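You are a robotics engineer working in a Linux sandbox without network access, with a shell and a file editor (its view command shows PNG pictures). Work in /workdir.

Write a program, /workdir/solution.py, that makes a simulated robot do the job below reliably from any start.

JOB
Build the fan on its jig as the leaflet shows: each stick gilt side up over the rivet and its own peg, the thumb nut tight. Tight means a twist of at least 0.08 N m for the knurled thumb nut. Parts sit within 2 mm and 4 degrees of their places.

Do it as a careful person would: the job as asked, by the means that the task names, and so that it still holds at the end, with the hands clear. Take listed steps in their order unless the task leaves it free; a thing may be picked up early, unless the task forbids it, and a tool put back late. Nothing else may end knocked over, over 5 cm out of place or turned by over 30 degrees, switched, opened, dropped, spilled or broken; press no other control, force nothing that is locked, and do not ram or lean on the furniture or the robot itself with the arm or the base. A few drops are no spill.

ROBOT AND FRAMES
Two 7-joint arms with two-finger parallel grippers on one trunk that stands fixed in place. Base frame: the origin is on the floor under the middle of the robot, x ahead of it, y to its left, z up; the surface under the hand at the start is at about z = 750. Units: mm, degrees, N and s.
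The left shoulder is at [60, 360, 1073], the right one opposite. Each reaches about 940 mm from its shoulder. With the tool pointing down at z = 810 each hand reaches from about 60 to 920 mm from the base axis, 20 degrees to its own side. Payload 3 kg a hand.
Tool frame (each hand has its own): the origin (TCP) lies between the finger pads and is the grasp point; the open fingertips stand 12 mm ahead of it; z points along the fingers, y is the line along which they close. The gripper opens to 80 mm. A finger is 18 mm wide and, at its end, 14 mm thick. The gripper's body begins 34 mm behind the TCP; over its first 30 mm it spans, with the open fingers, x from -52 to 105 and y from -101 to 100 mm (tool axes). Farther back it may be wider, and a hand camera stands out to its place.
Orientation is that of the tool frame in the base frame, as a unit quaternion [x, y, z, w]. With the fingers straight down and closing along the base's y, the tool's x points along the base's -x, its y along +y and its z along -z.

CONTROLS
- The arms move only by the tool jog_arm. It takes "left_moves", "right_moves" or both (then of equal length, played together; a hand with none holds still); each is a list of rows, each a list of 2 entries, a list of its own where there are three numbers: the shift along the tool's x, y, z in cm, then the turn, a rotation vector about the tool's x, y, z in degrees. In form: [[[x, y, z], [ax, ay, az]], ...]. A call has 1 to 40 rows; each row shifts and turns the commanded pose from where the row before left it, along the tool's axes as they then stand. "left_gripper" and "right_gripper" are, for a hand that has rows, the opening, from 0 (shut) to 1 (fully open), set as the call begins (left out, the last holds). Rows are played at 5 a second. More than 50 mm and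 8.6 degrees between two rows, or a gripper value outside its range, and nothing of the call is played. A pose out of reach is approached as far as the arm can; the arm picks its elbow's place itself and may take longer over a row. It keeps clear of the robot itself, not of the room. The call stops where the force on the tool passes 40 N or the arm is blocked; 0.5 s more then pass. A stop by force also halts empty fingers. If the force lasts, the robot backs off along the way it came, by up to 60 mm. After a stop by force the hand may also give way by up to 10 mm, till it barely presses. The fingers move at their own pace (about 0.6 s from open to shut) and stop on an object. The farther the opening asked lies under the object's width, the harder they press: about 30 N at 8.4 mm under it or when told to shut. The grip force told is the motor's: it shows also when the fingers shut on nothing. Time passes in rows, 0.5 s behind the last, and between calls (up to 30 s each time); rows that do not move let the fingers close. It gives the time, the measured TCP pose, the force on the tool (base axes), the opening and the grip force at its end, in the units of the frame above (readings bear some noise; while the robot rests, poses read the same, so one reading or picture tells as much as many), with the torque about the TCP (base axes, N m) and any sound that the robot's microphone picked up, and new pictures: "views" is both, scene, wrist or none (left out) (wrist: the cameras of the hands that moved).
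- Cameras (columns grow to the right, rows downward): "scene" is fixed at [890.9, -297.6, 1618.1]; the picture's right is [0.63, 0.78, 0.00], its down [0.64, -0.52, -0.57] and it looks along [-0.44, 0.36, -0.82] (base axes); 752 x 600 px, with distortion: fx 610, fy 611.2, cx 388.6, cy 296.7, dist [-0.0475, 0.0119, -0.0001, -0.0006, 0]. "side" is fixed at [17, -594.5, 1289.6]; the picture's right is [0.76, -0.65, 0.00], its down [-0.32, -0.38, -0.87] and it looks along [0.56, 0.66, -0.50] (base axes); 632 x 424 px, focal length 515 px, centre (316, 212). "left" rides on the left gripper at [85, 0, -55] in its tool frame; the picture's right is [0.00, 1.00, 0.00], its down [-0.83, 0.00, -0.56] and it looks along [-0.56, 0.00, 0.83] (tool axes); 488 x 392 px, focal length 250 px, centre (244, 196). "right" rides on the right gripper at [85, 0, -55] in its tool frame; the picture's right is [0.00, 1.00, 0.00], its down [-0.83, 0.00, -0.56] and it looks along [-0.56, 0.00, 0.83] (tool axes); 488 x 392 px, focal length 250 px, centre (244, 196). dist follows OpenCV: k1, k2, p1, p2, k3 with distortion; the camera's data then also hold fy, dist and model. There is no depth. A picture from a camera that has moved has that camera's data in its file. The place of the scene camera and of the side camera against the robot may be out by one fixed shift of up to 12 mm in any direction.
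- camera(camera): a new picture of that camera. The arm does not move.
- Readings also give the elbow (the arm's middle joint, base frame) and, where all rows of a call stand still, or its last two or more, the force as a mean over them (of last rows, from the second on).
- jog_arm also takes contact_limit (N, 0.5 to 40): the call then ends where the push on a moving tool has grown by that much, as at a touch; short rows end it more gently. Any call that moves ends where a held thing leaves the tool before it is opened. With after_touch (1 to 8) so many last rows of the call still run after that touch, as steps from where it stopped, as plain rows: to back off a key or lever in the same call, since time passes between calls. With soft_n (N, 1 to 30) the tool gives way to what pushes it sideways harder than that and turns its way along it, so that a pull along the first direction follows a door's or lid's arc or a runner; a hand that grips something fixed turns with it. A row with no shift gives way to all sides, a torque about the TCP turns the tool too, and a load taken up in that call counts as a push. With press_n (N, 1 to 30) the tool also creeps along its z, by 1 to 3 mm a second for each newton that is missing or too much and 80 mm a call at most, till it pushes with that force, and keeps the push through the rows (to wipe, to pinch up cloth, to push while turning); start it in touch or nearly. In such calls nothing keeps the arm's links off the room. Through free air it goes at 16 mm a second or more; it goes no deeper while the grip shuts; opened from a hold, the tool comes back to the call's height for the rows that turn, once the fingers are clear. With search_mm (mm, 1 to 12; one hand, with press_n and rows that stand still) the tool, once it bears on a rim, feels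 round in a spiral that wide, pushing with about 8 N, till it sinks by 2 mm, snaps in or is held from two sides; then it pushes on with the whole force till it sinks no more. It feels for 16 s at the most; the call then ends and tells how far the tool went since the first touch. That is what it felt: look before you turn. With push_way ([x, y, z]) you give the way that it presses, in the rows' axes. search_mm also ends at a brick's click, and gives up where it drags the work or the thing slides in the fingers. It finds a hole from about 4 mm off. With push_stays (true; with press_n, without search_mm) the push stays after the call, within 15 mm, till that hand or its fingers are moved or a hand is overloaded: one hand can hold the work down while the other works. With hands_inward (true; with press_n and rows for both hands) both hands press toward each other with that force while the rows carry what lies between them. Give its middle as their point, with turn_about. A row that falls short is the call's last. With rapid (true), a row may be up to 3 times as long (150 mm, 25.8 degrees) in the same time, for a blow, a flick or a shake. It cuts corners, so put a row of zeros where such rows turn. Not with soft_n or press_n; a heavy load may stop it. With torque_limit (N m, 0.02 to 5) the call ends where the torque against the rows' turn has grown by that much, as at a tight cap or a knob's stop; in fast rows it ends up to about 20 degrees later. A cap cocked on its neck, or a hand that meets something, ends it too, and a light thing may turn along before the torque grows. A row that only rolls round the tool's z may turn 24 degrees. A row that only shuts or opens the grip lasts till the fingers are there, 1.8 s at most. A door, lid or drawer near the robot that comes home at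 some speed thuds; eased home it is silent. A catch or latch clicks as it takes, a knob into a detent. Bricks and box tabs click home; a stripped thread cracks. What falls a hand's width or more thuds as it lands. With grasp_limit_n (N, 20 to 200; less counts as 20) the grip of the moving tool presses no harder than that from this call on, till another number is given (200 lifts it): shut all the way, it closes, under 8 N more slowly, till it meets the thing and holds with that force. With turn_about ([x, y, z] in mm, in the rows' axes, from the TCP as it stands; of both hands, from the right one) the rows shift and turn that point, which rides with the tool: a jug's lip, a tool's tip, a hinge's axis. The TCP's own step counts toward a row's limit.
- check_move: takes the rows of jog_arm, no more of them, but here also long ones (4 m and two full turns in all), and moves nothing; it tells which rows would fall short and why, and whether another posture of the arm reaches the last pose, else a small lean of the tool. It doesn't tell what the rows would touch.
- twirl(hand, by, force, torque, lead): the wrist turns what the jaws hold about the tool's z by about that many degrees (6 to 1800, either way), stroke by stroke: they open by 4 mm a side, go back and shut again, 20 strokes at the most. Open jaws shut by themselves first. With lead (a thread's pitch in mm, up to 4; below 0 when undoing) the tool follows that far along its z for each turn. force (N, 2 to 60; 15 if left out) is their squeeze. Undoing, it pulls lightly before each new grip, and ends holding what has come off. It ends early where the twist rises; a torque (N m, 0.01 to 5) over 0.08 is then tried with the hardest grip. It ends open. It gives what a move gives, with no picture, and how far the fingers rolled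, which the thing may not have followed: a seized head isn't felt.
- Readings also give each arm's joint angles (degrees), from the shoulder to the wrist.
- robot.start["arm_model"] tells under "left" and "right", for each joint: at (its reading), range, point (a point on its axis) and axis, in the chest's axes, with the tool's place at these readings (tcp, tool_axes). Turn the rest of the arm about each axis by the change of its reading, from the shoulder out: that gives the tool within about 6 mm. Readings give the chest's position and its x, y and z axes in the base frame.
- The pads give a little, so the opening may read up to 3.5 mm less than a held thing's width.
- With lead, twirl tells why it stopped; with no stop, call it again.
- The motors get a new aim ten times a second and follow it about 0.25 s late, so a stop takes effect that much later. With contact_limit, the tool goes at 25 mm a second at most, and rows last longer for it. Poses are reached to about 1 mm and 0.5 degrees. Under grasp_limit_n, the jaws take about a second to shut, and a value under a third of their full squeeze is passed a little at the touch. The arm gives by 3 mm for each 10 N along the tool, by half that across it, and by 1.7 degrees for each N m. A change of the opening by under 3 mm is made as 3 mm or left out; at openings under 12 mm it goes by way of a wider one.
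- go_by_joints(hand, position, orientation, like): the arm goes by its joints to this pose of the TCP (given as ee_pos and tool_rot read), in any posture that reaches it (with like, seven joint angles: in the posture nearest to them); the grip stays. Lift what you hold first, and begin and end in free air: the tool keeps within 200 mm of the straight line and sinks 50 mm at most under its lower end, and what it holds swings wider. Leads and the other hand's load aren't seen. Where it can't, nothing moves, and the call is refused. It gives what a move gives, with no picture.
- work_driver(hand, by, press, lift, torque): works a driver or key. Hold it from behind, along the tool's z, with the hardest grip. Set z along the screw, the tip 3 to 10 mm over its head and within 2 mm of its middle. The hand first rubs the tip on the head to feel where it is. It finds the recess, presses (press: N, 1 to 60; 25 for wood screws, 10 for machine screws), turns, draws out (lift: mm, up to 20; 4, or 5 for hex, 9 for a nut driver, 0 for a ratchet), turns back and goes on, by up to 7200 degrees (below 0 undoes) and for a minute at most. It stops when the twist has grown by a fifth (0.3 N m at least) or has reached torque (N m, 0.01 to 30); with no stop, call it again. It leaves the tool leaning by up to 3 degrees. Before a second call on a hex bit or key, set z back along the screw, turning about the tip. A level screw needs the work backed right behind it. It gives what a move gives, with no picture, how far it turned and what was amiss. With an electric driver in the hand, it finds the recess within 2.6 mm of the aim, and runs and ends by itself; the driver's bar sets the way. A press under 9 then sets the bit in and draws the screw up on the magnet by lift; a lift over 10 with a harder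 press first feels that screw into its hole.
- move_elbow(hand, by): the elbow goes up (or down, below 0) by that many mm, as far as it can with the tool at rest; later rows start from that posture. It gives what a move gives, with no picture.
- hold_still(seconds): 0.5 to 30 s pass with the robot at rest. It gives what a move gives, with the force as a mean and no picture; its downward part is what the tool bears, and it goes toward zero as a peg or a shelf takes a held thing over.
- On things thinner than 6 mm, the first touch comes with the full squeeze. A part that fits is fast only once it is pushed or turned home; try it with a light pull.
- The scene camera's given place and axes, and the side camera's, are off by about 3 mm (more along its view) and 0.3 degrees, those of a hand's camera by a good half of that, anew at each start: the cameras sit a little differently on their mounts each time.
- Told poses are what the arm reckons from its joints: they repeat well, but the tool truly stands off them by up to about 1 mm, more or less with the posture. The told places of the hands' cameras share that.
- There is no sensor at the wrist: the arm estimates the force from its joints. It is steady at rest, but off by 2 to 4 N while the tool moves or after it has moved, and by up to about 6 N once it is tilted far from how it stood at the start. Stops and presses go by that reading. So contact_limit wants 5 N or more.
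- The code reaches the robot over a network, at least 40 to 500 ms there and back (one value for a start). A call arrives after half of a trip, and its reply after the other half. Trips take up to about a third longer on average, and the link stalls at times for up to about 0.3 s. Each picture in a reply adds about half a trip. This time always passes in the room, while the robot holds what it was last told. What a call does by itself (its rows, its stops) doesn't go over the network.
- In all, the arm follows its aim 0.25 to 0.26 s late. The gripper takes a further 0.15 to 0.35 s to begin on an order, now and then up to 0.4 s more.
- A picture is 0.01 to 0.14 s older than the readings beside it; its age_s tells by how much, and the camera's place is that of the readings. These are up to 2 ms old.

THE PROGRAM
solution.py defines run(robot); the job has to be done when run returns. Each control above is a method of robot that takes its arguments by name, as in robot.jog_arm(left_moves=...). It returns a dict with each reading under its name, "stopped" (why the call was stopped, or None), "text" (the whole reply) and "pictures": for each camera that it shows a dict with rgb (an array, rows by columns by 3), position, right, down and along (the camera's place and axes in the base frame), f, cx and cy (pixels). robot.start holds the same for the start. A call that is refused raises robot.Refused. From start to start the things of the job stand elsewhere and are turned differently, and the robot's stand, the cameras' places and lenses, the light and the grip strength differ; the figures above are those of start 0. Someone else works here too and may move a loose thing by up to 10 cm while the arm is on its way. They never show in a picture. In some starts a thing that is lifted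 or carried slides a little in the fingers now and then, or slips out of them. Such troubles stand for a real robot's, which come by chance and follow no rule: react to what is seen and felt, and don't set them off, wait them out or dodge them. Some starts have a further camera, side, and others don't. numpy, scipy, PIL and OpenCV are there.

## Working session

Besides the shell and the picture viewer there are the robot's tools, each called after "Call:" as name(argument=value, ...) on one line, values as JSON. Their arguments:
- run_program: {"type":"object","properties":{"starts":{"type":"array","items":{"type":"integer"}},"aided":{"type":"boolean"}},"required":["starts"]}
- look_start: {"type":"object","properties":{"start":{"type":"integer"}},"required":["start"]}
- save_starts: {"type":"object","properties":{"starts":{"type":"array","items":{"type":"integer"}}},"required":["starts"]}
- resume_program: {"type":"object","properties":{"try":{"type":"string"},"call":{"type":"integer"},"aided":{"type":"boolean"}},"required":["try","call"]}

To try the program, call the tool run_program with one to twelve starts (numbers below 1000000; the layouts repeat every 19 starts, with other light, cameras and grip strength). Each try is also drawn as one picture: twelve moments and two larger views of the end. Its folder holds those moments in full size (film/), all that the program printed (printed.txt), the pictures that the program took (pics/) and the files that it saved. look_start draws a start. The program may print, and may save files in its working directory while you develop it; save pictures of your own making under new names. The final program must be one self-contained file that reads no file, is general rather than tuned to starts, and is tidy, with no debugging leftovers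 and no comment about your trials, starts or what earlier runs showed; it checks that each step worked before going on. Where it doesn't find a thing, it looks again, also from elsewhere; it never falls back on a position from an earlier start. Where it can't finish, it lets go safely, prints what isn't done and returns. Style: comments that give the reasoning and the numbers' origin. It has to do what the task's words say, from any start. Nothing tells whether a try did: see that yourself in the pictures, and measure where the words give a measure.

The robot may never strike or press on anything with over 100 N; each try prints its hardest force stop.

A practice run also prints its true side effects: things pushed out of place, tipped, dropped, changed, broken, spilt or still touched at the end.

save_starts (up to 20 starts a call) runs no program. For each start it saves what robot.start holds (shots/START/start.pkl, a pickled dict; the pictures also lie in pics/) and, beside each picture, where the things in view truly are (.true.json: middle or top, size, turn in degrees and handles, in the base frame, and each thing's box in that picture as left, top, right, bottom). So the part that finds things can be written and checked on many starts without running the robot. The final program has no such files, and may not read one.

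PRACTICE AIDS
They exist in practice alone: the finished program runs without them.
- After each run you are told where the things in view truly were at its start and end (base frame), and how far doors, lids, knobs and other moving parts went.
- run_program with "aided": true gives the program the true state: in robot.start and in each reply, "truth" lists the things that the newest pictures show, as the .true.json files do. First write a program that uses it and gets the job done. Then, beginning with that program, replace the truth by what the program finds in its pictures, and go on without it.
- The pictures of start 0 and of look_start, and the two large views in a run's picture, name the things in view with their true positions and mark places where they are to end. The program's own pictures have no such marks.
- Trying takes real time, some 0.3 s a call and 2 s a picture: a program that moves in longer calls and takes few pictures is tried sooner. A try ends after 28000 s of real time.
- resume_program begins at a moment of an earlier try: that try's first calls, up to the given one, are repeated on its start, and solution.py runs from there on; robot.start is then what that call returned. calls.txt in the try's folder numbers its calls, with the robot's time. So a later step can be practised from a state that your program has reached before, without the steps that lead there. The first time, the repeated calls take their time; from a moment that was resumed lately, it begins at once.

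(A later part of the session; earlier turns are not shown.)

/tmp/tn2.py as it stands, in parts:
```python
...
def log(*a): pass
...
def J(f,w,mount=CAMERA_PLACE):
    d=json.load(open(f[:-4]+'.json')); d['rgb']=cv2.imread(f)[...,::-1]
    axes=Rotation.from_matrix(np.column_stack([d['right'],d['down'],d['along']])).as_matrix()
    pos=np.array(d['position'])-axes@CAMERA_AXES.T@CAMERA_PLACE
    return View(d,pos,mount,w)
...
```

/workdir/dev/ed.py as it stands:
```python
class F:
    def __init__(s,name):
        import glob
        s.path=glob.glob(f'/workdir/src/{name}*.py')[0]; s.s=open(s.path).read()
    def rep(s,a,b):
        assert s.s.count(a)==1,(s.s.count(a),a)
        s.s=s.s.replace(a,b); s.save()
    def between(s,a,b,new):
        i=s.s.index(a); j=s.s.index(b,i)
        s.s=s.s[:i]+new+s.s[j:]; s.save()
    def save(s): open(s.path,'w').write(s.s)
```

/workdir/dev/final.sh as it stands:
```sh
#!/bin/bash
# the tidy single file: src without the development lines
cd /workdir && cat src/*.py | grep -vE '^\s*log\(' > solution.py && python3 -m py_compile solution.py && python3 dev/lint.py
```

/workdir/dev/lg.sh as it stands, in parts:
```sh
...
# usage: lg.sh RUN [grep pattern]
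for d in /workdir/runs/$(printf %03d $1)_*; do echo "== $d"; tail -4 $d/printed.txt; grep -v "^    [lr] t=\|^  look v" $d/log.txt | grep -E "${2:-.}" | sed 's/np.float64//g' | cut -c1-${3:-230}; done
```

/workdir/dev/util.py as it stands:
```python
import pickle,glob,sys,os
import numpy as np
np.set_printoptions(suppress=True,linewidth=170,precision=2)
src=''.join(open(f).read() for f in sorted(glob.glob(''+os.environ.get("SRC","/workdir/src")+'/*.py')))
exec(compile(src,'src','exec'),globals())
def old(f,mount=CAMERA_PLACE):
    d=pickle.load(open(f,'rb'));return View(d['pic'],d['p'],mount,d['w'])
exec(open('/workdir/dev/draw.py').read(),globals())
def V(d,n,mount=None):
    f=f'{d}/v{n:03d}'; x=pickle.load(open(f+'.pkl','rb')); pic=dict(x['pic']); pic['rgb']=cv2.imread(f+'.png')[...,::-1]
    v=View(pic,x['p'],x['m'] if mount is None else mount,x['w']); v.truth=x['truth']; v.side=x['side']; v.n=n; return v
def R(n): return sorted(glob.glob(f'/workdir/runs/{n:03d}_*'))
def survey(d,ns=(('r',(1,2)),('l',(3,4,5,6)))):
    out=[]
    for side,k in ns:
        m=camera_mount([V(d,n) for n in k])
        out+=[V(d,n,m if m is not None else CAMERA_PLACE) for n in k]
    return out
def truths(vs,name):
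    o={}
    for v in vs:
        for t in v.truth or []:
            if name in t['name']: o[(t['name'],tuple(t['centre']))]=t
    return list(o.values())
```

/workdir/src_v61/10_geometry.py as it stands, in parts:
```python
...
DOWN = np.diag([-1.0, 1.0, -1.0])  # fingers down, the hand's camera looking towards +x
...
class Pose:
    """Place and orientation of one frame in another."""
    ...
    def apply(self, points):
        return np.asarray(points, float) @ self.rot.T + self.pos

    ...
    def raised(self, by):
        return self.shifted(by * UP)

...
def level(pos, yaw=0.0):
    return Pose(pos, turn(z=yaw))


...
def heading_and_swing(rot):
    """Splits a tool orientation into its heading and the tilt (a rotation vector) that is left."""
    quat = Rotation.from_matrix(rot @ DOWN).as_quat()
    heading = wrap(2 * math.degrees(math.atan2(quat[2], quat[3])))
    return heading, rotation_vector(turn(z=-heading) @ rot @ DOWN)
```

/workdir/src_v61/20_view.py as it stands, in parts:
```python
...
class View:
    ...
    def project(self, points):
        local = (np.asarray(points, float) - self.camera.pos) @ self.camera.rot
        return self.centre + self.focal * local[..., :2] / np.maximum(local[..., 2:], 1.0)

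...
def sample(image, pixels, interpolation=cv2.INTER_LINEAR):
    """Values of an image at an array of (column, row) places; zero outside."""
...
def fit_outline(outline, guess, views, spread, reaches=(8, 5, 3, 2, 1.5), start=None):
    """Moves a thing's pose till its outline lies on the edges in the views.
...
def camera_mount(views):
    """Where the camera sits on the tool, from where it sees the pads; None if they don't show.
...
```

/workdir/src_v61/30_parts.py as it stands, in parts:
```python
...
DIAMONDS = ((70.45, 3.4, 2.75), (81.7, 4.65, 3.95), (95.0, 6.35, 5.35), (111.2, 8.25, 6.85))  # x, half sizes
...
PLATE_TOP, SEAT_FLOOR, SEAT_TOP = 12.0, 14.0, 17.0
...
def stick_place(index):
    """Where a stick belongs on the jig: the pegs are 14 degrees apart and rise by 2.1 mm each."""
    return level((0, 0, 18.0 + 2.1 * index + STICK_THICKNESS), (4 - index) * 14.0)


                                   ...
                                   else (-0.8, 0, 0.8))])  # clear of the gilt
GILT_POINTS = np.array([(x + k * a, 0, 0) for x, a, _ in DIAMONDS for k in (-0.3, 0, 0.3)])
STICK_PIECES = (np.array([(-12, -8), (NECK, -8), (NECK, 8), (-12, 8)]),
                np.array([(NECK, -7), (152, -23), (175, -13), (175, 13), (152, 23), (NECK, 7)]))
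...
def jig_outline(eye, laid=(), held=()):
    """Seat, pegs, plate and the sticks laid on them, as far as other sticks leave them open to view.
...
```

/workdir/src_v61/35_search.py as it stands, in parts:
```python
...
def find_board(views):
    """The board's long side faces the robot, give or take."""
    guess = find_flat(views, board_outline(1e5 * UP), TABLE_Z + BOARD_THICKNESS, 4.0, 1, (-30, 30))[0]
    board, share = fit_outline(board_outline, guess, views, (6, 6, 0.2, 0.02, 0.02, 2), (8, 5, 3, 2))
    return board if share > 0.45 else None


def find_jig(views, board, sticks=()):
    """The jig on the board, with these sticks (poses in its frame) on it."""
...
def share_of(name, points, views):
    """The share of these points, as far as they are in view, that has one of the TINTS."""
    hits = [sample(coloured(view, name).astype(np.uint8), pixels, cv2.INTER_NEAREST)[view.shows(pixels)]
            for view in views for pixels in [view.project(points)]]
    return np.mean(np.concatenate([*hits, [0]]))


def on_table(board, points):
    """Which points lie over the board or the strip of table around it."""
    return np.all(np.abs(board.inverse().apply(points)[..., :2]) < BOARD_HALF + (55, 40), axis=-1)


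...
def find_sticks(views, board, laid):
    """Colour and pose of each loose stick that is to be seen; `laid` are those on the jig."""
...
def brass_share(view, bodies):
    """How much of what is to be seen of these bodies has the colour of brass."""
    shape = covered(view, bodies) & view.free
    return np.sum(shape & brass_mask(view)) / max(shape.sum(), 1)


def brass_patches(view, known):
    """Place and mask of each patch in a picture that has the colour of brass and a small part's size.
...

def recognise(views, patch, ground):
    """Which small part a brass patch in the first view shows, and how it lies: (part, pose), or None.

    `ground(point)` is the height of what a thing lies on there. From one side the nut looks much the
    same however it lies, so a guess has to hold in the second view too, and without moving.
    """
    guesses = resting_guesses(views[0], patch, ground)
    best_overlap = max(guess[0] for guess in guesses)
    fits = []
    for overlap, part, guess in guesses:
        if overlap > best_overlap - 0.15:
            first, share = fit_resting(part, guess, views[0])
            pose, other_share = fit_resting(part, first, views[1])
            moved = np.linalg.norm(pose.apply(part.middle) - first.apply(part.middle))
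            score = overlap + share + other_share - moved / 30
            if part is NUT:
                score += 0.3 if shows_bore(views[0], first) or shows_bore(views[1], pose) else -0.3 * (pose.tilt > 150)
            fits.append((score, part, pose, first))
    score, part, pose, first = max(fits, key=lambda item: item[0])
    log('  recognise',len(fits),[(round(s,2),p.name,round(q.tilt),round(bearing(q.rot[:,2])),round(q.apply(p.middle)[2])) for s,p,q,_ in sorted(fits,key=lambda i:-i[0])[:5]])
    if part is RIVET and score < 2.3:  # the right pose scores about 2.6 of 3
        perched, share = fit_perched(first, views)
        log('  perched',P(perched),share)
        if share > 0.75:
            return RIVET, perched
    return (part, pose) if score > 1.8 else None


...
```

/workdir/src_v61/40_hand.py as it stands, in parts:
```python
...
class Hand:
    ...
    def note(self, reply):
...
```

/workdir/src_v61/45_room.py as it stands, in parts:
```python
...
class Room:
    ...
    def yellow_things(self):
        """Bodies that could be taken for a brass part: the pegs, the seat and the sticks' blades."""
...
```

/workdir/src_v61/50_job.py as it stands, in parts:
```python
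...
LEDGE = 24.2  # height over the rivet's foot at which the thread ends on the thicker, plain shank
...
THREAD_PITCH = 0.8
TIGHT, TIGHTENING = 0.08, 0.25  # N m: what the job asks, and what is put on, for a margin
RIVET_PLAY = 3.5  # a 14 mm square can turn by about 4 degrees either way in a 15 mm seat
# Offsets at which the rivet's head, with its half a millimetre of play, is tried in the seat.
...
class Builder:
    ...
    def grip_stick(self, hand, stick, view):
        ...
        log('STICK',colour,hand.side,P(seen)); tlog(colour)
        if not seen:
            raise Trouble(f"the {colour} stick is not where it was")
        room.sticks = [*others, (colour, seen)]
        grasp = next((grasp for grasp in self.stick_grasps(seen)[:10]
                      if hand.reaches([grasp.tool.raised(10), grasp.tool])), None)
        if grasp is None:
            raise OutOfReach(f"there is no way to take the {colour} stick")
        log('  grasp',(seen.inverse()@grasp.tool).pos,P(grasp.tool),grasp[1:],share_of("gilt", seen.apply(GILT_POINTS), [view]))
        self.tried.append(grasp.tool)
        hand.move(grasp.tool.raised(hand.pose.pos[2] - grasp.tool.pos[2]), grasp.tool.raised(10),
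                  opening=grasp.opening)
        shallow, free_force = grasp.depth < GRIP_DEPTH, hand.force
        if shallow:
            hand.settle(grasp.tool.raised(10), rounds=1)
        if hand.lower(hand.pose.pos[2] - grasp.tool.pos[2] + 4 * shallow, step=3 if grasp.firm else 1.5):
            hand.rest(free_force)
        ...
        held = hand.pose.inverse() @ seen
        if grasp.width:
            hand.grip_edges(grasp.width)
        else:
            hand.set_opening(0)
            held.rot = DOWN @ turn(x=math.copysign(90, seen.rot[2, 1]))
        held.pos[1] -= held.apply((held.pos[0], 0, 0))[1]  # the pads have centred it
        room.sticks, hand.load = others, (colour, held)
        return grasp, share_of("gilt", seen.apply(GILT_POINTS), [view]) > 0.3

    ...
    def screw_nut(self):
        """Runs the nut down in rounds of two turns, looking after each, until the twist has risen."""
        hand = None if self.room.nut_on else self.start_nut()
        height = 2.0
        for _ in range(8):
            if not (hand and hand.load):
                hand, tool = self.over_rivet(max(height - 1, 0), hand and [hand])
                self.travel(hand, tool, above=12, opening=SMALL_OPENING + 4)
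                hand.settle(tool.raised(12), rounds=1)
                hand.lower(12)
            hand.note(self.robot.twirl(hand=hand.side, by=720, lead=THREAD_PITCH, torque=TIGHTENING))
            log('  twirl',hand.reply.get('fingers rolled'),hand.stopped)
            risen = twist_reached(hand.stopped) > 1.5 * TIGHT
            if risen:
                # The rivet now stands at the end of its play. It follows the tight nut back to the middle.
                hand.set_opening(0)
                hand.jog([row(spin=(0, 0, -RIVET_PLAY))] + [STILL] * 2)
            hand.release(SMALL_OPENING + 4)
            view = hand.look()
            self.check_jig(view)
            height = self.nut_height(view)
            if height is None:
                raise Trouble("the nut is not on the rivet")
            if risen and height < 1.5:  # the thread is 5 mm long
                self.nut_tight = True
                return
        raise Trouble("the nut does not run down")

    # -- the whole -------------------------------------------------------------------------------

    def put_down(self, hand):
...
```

View /tmp/m.png

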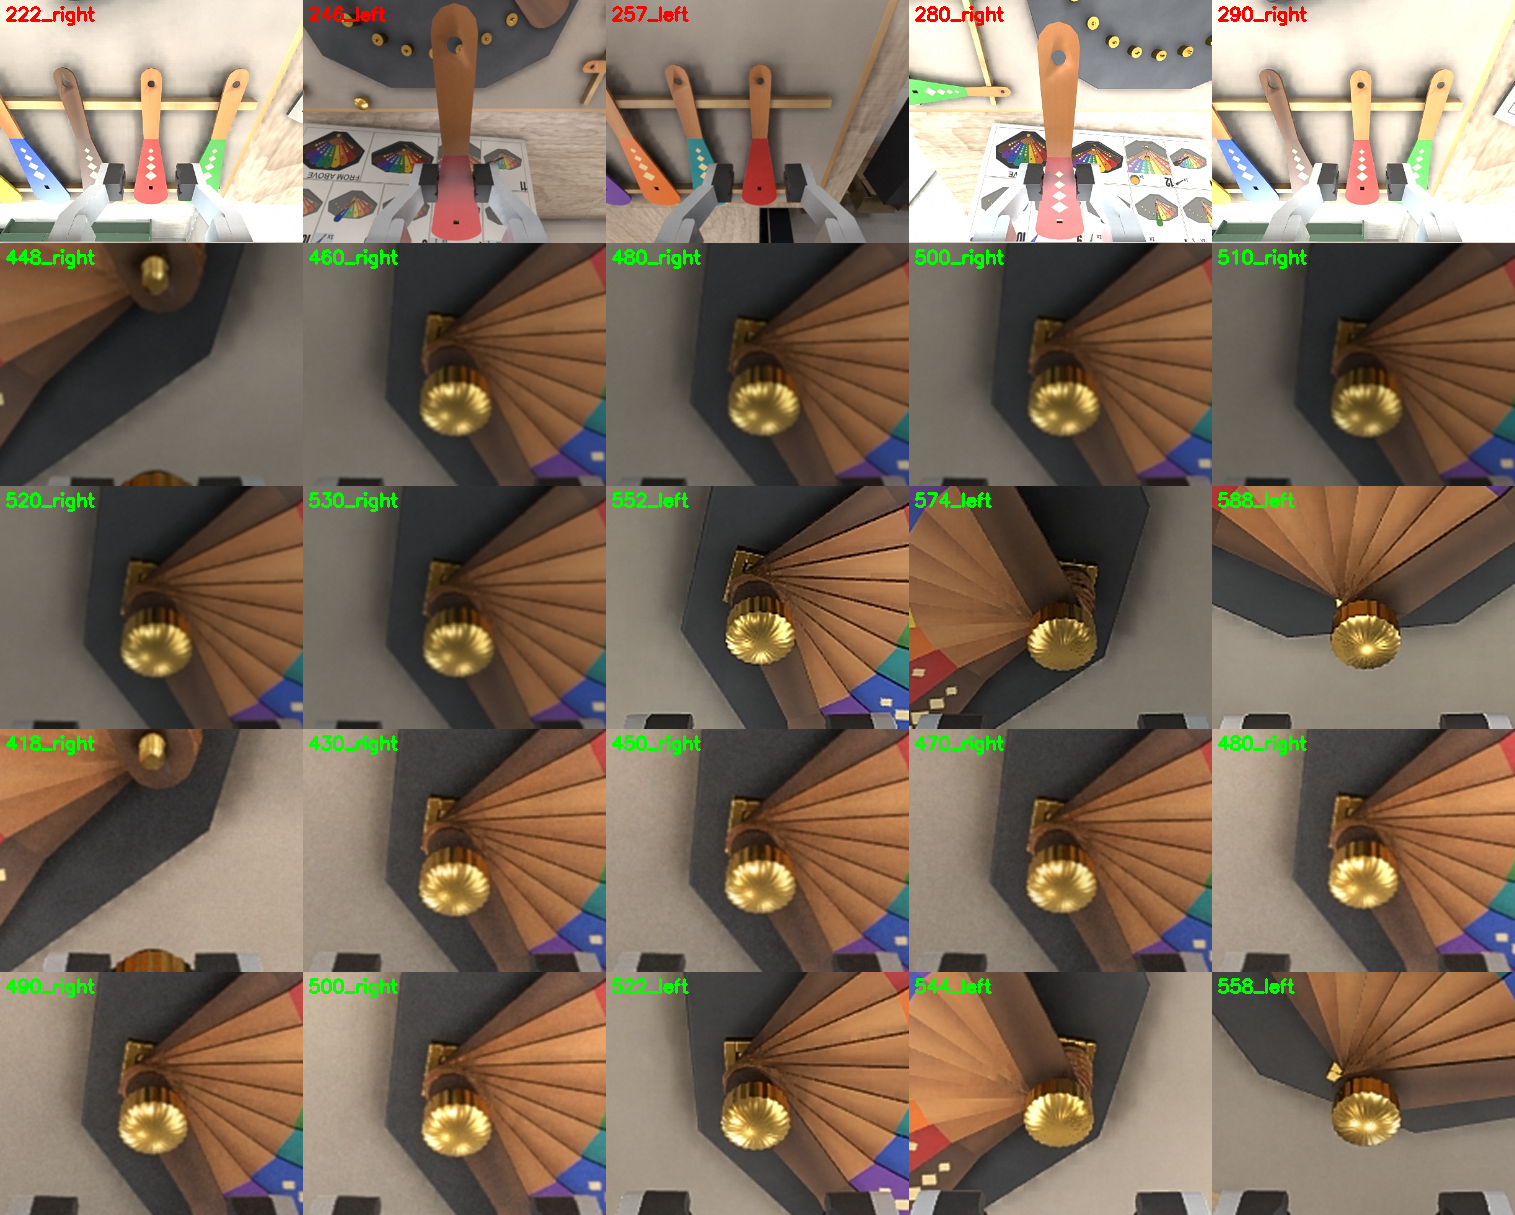

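```bash
cd /workdir && cat > /tmp/e.py <<'E'
exec(open('dev/ed.py').read())
g=F('30')
g.rep('''GILT_POINTS = np.array([(x + k * a, 0, 0) for x, a, _ in DIAMONDS for k in (-0.3, 0, 0.3)])
''','''GILT_POINTS = np.array([[(x, 0, 0), (x - 0.85 * a, 0.85 * b, 0), (x + 0.85 * a, -0.85 * b, 0)]
                        for x, a, b in DIAMONDS])  # each diamond's middle, and bare blade on either side
''')
g=F('35')
g.rep('''def on_table(''','''def gilt_contrast(stick, view):
    """How much paler a stick is where the diamonds belong than beside them: near 1 on its plain side.

    A bright picture washes the gilt's own colour out. But every blade has a colour channel in which it
    is far darker than the gilt, and a sheen on the plain side is too smooth to give such a step.
    """
    middle, *sides = sample(view.rgb.min(axis=2), view.project(stick.apply(GILT_POINTS))).T + 10
    return np.median(middle / np.maximum(*sides))


def on_table(''')
f=F('50')
f.rep('''grasp[1:],share_of("gilt", seen.apply(GILT_POINTS), [view]))''','''grasp[1:],gilt_contrast(seen, view))''')
f.rep('''share_of("gilt", seen.apply(GILT_POINTS), [view]) > 0.3''','''gilt_contrast(seen, view) > 1.2''')
E
python3 /tmp/e.py; cat > /tmp/t.py <<'E'
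__name__='x'
exec(open('/tmp/tn2.py').read())
import re
def pics(d): return sorted([f for f in glob.glob(d+'/pics/*.png') if '/000_' not in f],key=lambda f:int(f.split('/')[-1].split('_')[0]))
def mounts(fs): return {'right':camera_mount([J(f,80) for f in fs[:2]]),'left':camera_mount([J(f,80) for f in fs[2:6]])}
laid=[stick_place(i) for i in range(9)]
for st,y,lo in ((1234,150,455),(27183,50,425)):
    fs=pics(f'/workdir/runs/061_start{st}'); M=mounts(fs); o=[]
    for f in fs:
        n=int(f.split('/')[-1].split('_')[0]); s=f.split('_')[-1][:-4]
        if n<lo: continue
        v=J(f,36,M[s])
        if v.tool.pos[2]>900: continue
        jig,sh=fit_outline(lambda eye: jig_outline(eye,laid),level((413,y,759.5)),[v],(3,3,1,.1,.1,1)); jig=level(jig.pos,jig.yaw)
        end=jig.raised(SEAT_FLOOR+LEDGE)
        nut,share=max((fit_outline(nut_outline,end.raised(h),[v],(0.5,0.5,1.5,1,1,0.1)) for h in (-1,2,5)),key=lambda f:f[1])
        print(st,n,s[0],'nut',(nut.pos-end.pos).round(1),'tilt',round(nut.tilt,1),round(share,2),'tcp',(v.tool.pos-end.pos-(0,0,54)).round(1),'lean',heading_and_swing(v.tool.rot)[1][:2].round(1))
E
python3 /tmp/t.py
cat > /tmp/t2.py <<'E'
__name__='x'
exec(open('/tmp/tn2.py').read())
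import re,collections
# logged grasp views of earlier dev runs
up=collections.defaultdict(list); down=[]
for lg in sorted(glob.glob('/workdir/runs/0[3-6]*/log.txt')):
    d=os.path.dirname(lg); n=None; seen=set()
    for l in open(lg,errors='ignore'):
        m=re.match(r'  look v(\d+)',l)
        if m: n=int(m[1])
        m=re.match(r'STICK (\w+) \w+ \(([-\d.]+),([-\d.]+),([-\d.]+)\) yaw ([-\d.]+) tilt ([\d.]+)',l)
        if m: st=(m[1],level([float(m[k]) for k in (2,3,4)],float(m[5])),float(m[6]),n)
        if l.startswith('  grasp') and st[2]<3 and os.path.exists(f'{d}/v{st[3]:03d}.pkl'):
            try: old=float(l.split()[-1])
            except ValueError: continue
            if not 0<=old<=1: continue
            c=gilt_contrast(st[1],V(d,st[3]))
            (up[st[0]] if old>0.3 else down).append(round(float(c),2))
for k in up: print(k,len(up[k]),sorted(up[k])[:3],np.median(up[k]))
print('down',sorted(down))
def pics(d): return sorted([f for f in glob.glob(d+'/pics/*.png') if '/000_' not in f],key=lambda f:int(f.split('/')[-1].split('_')[0]))
fs=pics('/workdir/runs/061_start5150'); M={'right':camera_mount([J(f,80) for f in fs[:2]]),'left':camera_mount([J(f,80) for f in fs[2:6]])}; print(M)
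v=J('/workdir/runs/061_start5150/pics/222_right.png',34,M['right'])
for c,x in (('red',538),('green',603),('guard',473),('blue',408)):
    p,sh=fit_outline(stick_outline,level((x,-164.5,771.5),-90),[v],(3,3,1,1,1,2)); print(c,round(sh,2),round(float(gilt_contrast(p,v)),2))
v=J('/workdir/runs/061_start5150/pics/094_right.png',32,M['right'])
p,sh=fit_outline(stick_outline,level((343,-164.5,771.5),-90),[v],(3,3,1,1,1,2)); print('yellow',round(sh,2),round(float(gilt_contrast(p,v)),2))
v=J('/workdir/runs/061_start5150/pics/257_left.png',34,M['left'])
p,sh=fit_outline(stick_outline,v.tool@Pose((44,0,56.3),DOWN),[v],(3,3,1,1,1,2)); print('plain',round(sh,2),round(float(gilt_contrast(p,v)),2))
E
python3 /tmp/t2.py
```

```text
1234 460 r nut [-0.1  0.1  1.4] tilt 0.9 0.97 tcp [0.7 0.3 1.4] lean [-0.   0.1]
1234 470 r nut [-0.2  0.4  0.3] tilt 0.6 0.96 tcp [-0.8  0.1 -1.2] lean [0.1 0.1]
1234 480 r nut [-0.2  0.4 -1.4] tilt 0.9 0.96 tcp [-0.9  0.2 -1.3] lean [-0.2  0.3]
1234 490 r nut [-0.3  0.1 -0.9] tilt 0.7 0.93 tcp [-0.3 -0.1  1.4] lean [-0.3 -0. ]
1234 500 r nut [-0.1  0.2 -1.2] tilt 0.8 0.94 tcp [-0.1  0.2 -1.1] lean [0.1 0.3]
1234 510 r nut [-0.1  0.3 -1.1] tilt 0.9 0.93 tcp [-0.3  1.3 -0.7] lean [0.2 0. ]
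1234 520 r nut [-0.2  0.2 -1.1] tilt 0.6 0.94 tcp [-0.2 -0.3 -0.6] lean [-0.4  0.5]
1234 530 r nut [-0.2  0.3 -1. ] tilt 0.6 0.96 tcp [ 0.  -0.1 -0. ] lean [-0.3  0.8]
1234 552 l nut [-0.2  0.  -0.8] tilt 0.3 0.97 tcp [-0.3 -1.1  2.4] lean [0.1 0. ]
1234 562 l nut [-0.2 -0.2 -0.5] tilt 0.5 0.94 tcp [-1.7  0.9  1.4] lean [-0.4  0.8]
1234 574 l nut [-0.2 -0.2 -0.3] tilt 0.6 0.94 tcp [-0.2 -0.8  1.7] lean [-0.1  0.2]
1234 588 l nut [-0.  -0.2 -0.9] tilt 0.4 0.94 tcp [-1.6  0.1  0. ] lean [0.1 0.5]
27183 430 r nut [-0.3  0.4  2.1] tilt 0.5 0.97 tcp [ 0.6 -1.   0.4] lean [-0.4  0.8]
27183 440 r nut [-0.1  0.2  0.1] tilt 0.5 0.97 tcp [-0.4 -0.9  0.6] lean [0.1 0.4]
27183 450 r nut [-0.2  0.1 -1.2] tilt 0.4 1.0 tcp [-0.6 -1.1 -1.8] lean [0.1 0.2]
27183 460 r nut [-0.2  0.2 -0.9] tilt 0.6 0.97 tcp [-0.6  0.2  1.7] lean [0.2 0.4]
27183 470 r nut [-0.3 -0.  -0.9] tilt 0.5 0.99 tcp [-0.2 -0.6 -0.6] lean [-0.2  0.4]
27183 480 r nut [-0.3  0.1 -1. ] tilt 0.5 0.97 tcp [ 0.1 -0.4  1.1] lean [ 0.1 -0.2]
27183 490 r nut [-0.2  0.2 -1. ] tilt 0.5 0.99 tcp [-0.5  0.4  1.1] lean [0.  0.4]
27183 500 r nut [-0.1  0.2 -0.9] tilt 0.5 0.96 tcp [-0.6  0.1 -0.1] lean [0.1 0.4]
27183 522 l nut [-0.1  0.1 -1. ] tilt 0.7 0.96 tcp [0.3 0.3 1.4] lean [0.1 0.3]
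27183 532 l nut [-0.2 -0.  -0.3] tilt 0.2 0.97 tcp [-0.5  0.1  4.2] lean [-0.5  0.2]
27183 544 l nut [-0.1 -0.2 -0.2] tilt 0.4 0.96 tcp [-0.9  0.8  1.7] lean [-0.1  0.2]
27183 558 l nut [-0.3  0.1 -1.2] tilt 0.3 0.96 tcp [-1.2 -0.1  1.7] lean [-0.6  0.3]
guard 63 [1.88, 1.9, 1.91] 2.34
red 26 [1.92, 1.96, 1.99] 2.0949999999999998
orange 22 [2.37, 2.41, 2.42] 2.46
yellow 24 [1.74, 1.88, 1.89] 2.035
green 20 [1.74, 1.74, 1.74] 1.82
teal 21 [1.21, 2.08, 2.09] 2.19
blue 32 [1.55, 1.63, 1.63] 1.855
purple 22 [1.36, 1.72, 1.75] 1.815
down [0.96, 0.98, 0.98, 0.99, 1.02]
{'right': array([ 87.47,   0.78, -58.34]), 'left': array([ 84.5 ,  -0.93, -55.56])}
red 1.0 1.92
green 0.98 1.87
guard 0.95 1.44
blue 0.79 1.7
yellow 0.99 2.37
plain 0.76 0.97
```

```bash
cd /workdir && sed -i 's/gilt_contrast(seen, view) > 1.2/gilt_contrast(seen, view) > 1.15/' src/50_job.py; for r in runs/05[0-3]_* runs/061_*; do echo -n "$(grep -c twirl $r/calls.txt) "; done; echo; grep -l "does not run down" runs/*/printed.txt; cat runs/0[3-4]*/log.txt | grep -a "  twirl" | sed 's/[0-9.]\+/N/g' | sort | uniq -c | cut -c1-260
cat > dev/xnut3.py <<'E'

def run(robot):
    b=Builder(robot); b.count=9; hand=b.hands[1]
    for k,opt in enumerate((dict(),dict(force=30),dict(force=30))):
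        r=robot.twirl(hand='right',by=720 if k==0 else 360,lead=THREAD_PITCH,torque=TIGHTENING,**opt); hand.note(r)
        print(opt,'t',r['time_s'],'rolled',r.get('fingers rolled'),'stopped',r['stopped'],hand.pose.pos,hand.opening,r['right_wrist_torque'])
        print([l[:200] for l in r['text'].split('\n') if not re.match(r'(left|right|chest|time)',l)][:3])
E
dev/build.sh dev/xnut3.py
```

```text
4 5 4 4 4 4 4 4 5 4 4 4 4 4 4 4 4 4 5 4 5 4 4 4 5 5 4 4 4 4 4 4 4 4 4 11 4 4 6 11 4 0 4 4 6 
runs/061_start1234/printed.txt
runs/061_start27183/printed.txt
     52   twirl N None
      4   twirl N it turns too hard, or the strokes slip, at about N N m
     11   twirl N the twist at the wrist rose to the torque asked for
```

Call:
resume_program(try="061_start27183", call=405)

```text
start 27183: the program ran to its end; ended at 986 s after 3 calls; force stops 0; side effects: none; picture: runs/062_start27183/film.png
truly, at the start (base frame, mm): fan jig middle [493.0, 50.0, 780.0], turned -90.0 degrees; fan rivet middle [326.0, 310.0, 775.0], turned 180.0 degrees; fan guard stick middle [373.0, 347.0, 770.0], turned 90.0 degrees; red fan stick middle [538.0, -246.0, 770.0], turned -90.0 degrees; orange fan stick middle [503.0, 347.0, 770.0], turned 90.0 degrees; yellow fan stick middle [343.0, -246.0, 770.0], turned -90.0 degrees; green fan stick middle [603.0, -246.0, 770.0], turned -90.0 degrees; teal fan stick middle [438.0, 347.0, 770.0], turned 90.0 degrees; blue fan stick middle [408.0, -246.0, 770.0], turned -90.0 degrees; purple fan stick middle [568.0, 347.0, 770.0], turned 90.0 degrees; fan guard stick middle [473.0, -246.0, 770.0], turned -90.0 degrees; knurled thumb nut middle [313.0, -98.0, 766.0], turned -40.0 degrees; fan leaflet middle [784.0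, -10.0, 883.0], turned -84.0 degrees; fan kit board middle [468.0, 50.0, 759.0], turned -90.0 degrees
truly, at the end (base frame, mm): fan jig middle [493.0, 50.0, 780.0], turned -90.0 degrees; fan rivet middle [413.0, 50.0, 789.0], turned 178.0 degrees; fan guard stick middle [458.0, 118.0, 779.0], turned 56.0 degrees; red fan stick middle [474.0, 104.0, 781.0], turned 42.0 degrees; orange fan stick middle [485.0, 89.0, 783.0], turned 28.0 degrees; yellow fan stick middle [492.0, 70.0, 785.0], turned 14.0 degrees; green fan stick middle [495.0, 50.0, 787.0], turned 0.0 degrees; teal fan stick middle [492.0, 30.0, 789.0], turned -14.0 degrees; blue fan stick middle [485.0, 12.0, 791.0], turned -28.0 degrees; purple fan stick middle [474.0, -5.0, 793.0], turned -42.0 degrees; fan guard stick middle [459.0, -18.0, 795.0], turned -56.0 degrees; knurled thumb nut middle [413.0, 50.0, 805.0], turned -32.0 degrees; fan kit board middle [468.0, 50.0, 759.0], turned -90.0 degrees; fan leaflet middle [784.0, -10.0, 883.0], turned -84.0 degrees
{} t 894.5 rolled 720.0 stopped None [413.1  50.3 814.2] 32.0 [0.1, -0.06, -0.05]
['fingers rolled: 720.0', 'strokes: 5']
{'force': 30} t 944.2 rolled 274.0 stopped the twist at the wrist rose to the torque asked for [412.9  50.7 814.1] 31.7 [0.05, -0.1, 0.0]
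['fingers rolled: 274.0', 'strokes: 5', 'stopped: the twist at the wrist rose to the torque asked for']
{'force': 30} t 985.8 rolled 303.0 stopped the twist at the wrist rose to the torque asked for [414.  49. 814.] 31.7 [-0.04, -0.18, -0.04]
['fingers rolled: 303.0', 'strokes: 5', 'stopped: the twist at the wrist rose to the torque asked for']
```

```bash
cd /workdir && cat > /tmp/e.py <<'E'
exec(open('dev/ed.py').read())
f=F('50')
if 'squeeze' not in f.s:
    f.rep('''        height = 2.0
        for _ in range(8):
''','''        height, before, squeeze = 2.0, math.inf, SQUEEZE
        for _ in range(8):
''')
    f.rep("lead=THREAD_PITCH, torque=TIGHTENING))","lead=THREAD_PITCH, torque=TIGHTENING, force=squeeze))")
    f.rep('''                self.nut_tight = True
                return
''','''                self.nut_tight = True
                return
            if height > before - THREAD_PITCH:  # not half the way that two turns make: the fingers slip on it
                squeeze = min(squeeze + SQUEEZE, 4 * SQUEEZE)
            before = height
''')
    f.rep('''RIVET_PLAY = ''','''SQUEEZE = 15.0  # N: twirl's usual grip, and a quarter of its hardest
RIVET_PLAY = ''')
E
python3 /tmp/e.py; sed -n '/def screw_nut/,/# -- the whole/p' src/50_job.py | grep -v "log("; sed -n '/^def brass(/,/^def resting_guesses/p;/^def brass_share/,/^def /p' src/35_search.py | head -60
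cat > /tmp/t2.py <<'E'
__name__='x'
exec(open('/tmp/tn2.py').read())
def log(*a):
    if a and 'recognise' in a[0]: print('   ',str(a[2][:2]).replace('np.float64',''))
def pics(d): return sorted([f for f in glob.glob(d+'/pics/*.png') if '/000_' not in f],key=lambda f:int(f.split('/')[-1].split('_')[0]))
fs=pics('/workdir/runs/061_start5150'); M={'right':camera_mount([J(f,80) for f in fs[:2]]),'left':camera_mount([J(f,80) for f in fs[2:6]])}
S=lambda f:f.split('_')[-1][:-4]
vs=[J(f,80,M[S(f)]) for f in fs[:6]]
board=find_board(vs); jig=find_jig(vs,board,[]); room=Room(board,jig,[]); room.rivet_in=False
room.sticks=find_sticks(vs,board,[]); print([(c,*p.pos[:2].round().astype(int).tolist()) for c,p in room.sticks])
print([[p[:2].round().astype(int).tolist() for p,_ in brass_patches(v,room.yellow_things()) if on_table(board,p)] for v in vs])
near=[J(f,32,M[S(f)]) for f in fs[6:27]]
print([(S(f)[0],*v.tool.pos[:2].round().astype(int).tolist()) for f,v in zip(fs[6:27],near)])
for k,v in enumerate(near[:-1]):
    for t in ((626,-74),(308,286)):
        if np.linalg.norm(v.tool.pos[:2]-t)<25 and np.linalg.norm(near[k+1].tool.pos[:2]-t)<25:
            for p,patch in brass_patches(v,room.yellow_things()):
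                if np.linalg.norm(p[:2]-t)<25:
                    r=recognise(near[k:k+2],patch,room.ground)
                    print(k,t,r and (r[0].name,r[1].pos.round(1),round(r[1].tilt),round(float(brass_share(v,[r[1].apply(r[0].bodies[0])])),2)))
E
python3 /tmp/t2.py
```

```text
    def screw_nut(self):
        """Runs the nut down in rounds of two turns, looking after each, until the twist has risen."""
        hand = None if self.room.nut_on else self.start_nut()
        height, before, squeeze = 2.0, math.inf, SQUEEZE
        for _ in range(8):
            if not (hand and hand.load):
                hand, tool = self.over_rivet(max(height - 1, 0), hand and [hand])
                self.travel(hand, tool, above=12, opening=SMALL_OPENING + 4)
                hand.settle(tool.raised(12), rounds=1)
                hand.lower(12)
            hand.note(self.robot.twirl(hand=hand.side, by=720, lead=THREAD_PITCH, torque=TIGHTENING, force=squeeze))
            risen = twist_reached(hand.stopped) > 1.5 * TIGHT
            if risen:
                # The rivet now stands at the end of its play. It follows the tight nut back to the middle.
                hand.set_opening(0)
                hand.jog([row(spin=(0, 0, -RIVET_PLAY))] + [STILL] * 2)
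            hand.release(SMALL_OPENING + 4)
            view = hand.look()
            self.check_jig(view)
            height = self.nut_height(view)
            if height is None:
                raise Trouble("the nut is not on the rivet")
            if risen and height < 1.5:  # the thread is 5 mm long
                self.nut_tight = True
                return
            if height > before - THREAD_PITCH:  # not half the way that two turns make: the fingers slip on it
                squeeze = min(squeeze + SQUEEZE, 4 * SQUEEZE)
            before = height
        raise Trouble("the nut does not run down")

    # -- the whole -------------------------------------------------------------------------------
def brass_share(view, bodies):
    """How much of what is to be seen of these bodies has the colour of brass."""
    shape = covered(view, bodies) & view.free
    return np.sum(shape & brass_mask(view)) / max(shape.sum(), 1)


def brass_patches(view, known):
[('red', 537, -165), ('yellow', 342, -165), ('green', 602, -165), ('teal', 439, 265), ('blue', 407, -164), ('purple', 569, 265), ('guard', 472, -164), ('orange', 504, 265), ('guard', 374, 265)]
[[[642, -114], [643, 19], [623, -73], [572, -310], [563, -353], [496, -184]], [[638, -218], [629, -69], [622, -353], [603, -187], [573, -310], [531, -187], [505, -310], [440, -310], [412, -188], [450, -353], [371, -353], [349, -189], [318, -353], [294, 76], [294, -54], [294, -195]], [], [[627, -75]], [[630, -73], [308, 287]], [[309, 286]]]
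[('l', 414, 50), ('r', 643, -115), ('l', 644, 20), ('r', 623, -73), ('r', 624, -72), ('r', 572, -311), ('r', 496, -184), ('r', 637, -217), ('r', 603, -187), ('r', 531, -187), ('r', 505, -310), ('r', 440, -310), ('r', 412, -187), ('r', 412, -188), ('r', 350, -189), ('l', 296, 74), ('r', 295, -54), ('l', 296, -195), ('r', 309, 289), ('r', 306, 288), ('r', 308, 287)]
    [((2.87), 'nut', 1, -158, 766), ((2.5), 'nut', 89, -166, 769)]
3 (626, -74) ('nut', array([625.8, -73. , 758.2]), 1, 0.8)
    [((2.67), 'rivet', 0, 168, 760), ((2.67), 'rivet', 0, 174, 760)]
18 (308, 286) ('rivet', array([308.2, 287.2, 758.1]), 0, 0.84)
    [((2.75), 'rivet', 0, -93, 760), ((2.75), 'rivet', 0, -92, 760)]
19 (308, 286) ('rivet', array([307.9, 287.5, 758. ]), 0, 0.88)
```

```bash
cd /workdir && dev/final.sh; awk 'length>120' solution.py | wc -l; grep -n "log(" solution.py | grep -v "np.log\|log1p"; cp solution.py dev/final_v63.py; rm -rf src_v63; cp -r src src_v63; ls runs | grep -E "start(2090|2111|30403|45605|76006|95007|190008|380009|570012|950016)$"
```

```text
unused local camera_mount eye
2058 lines
0
```

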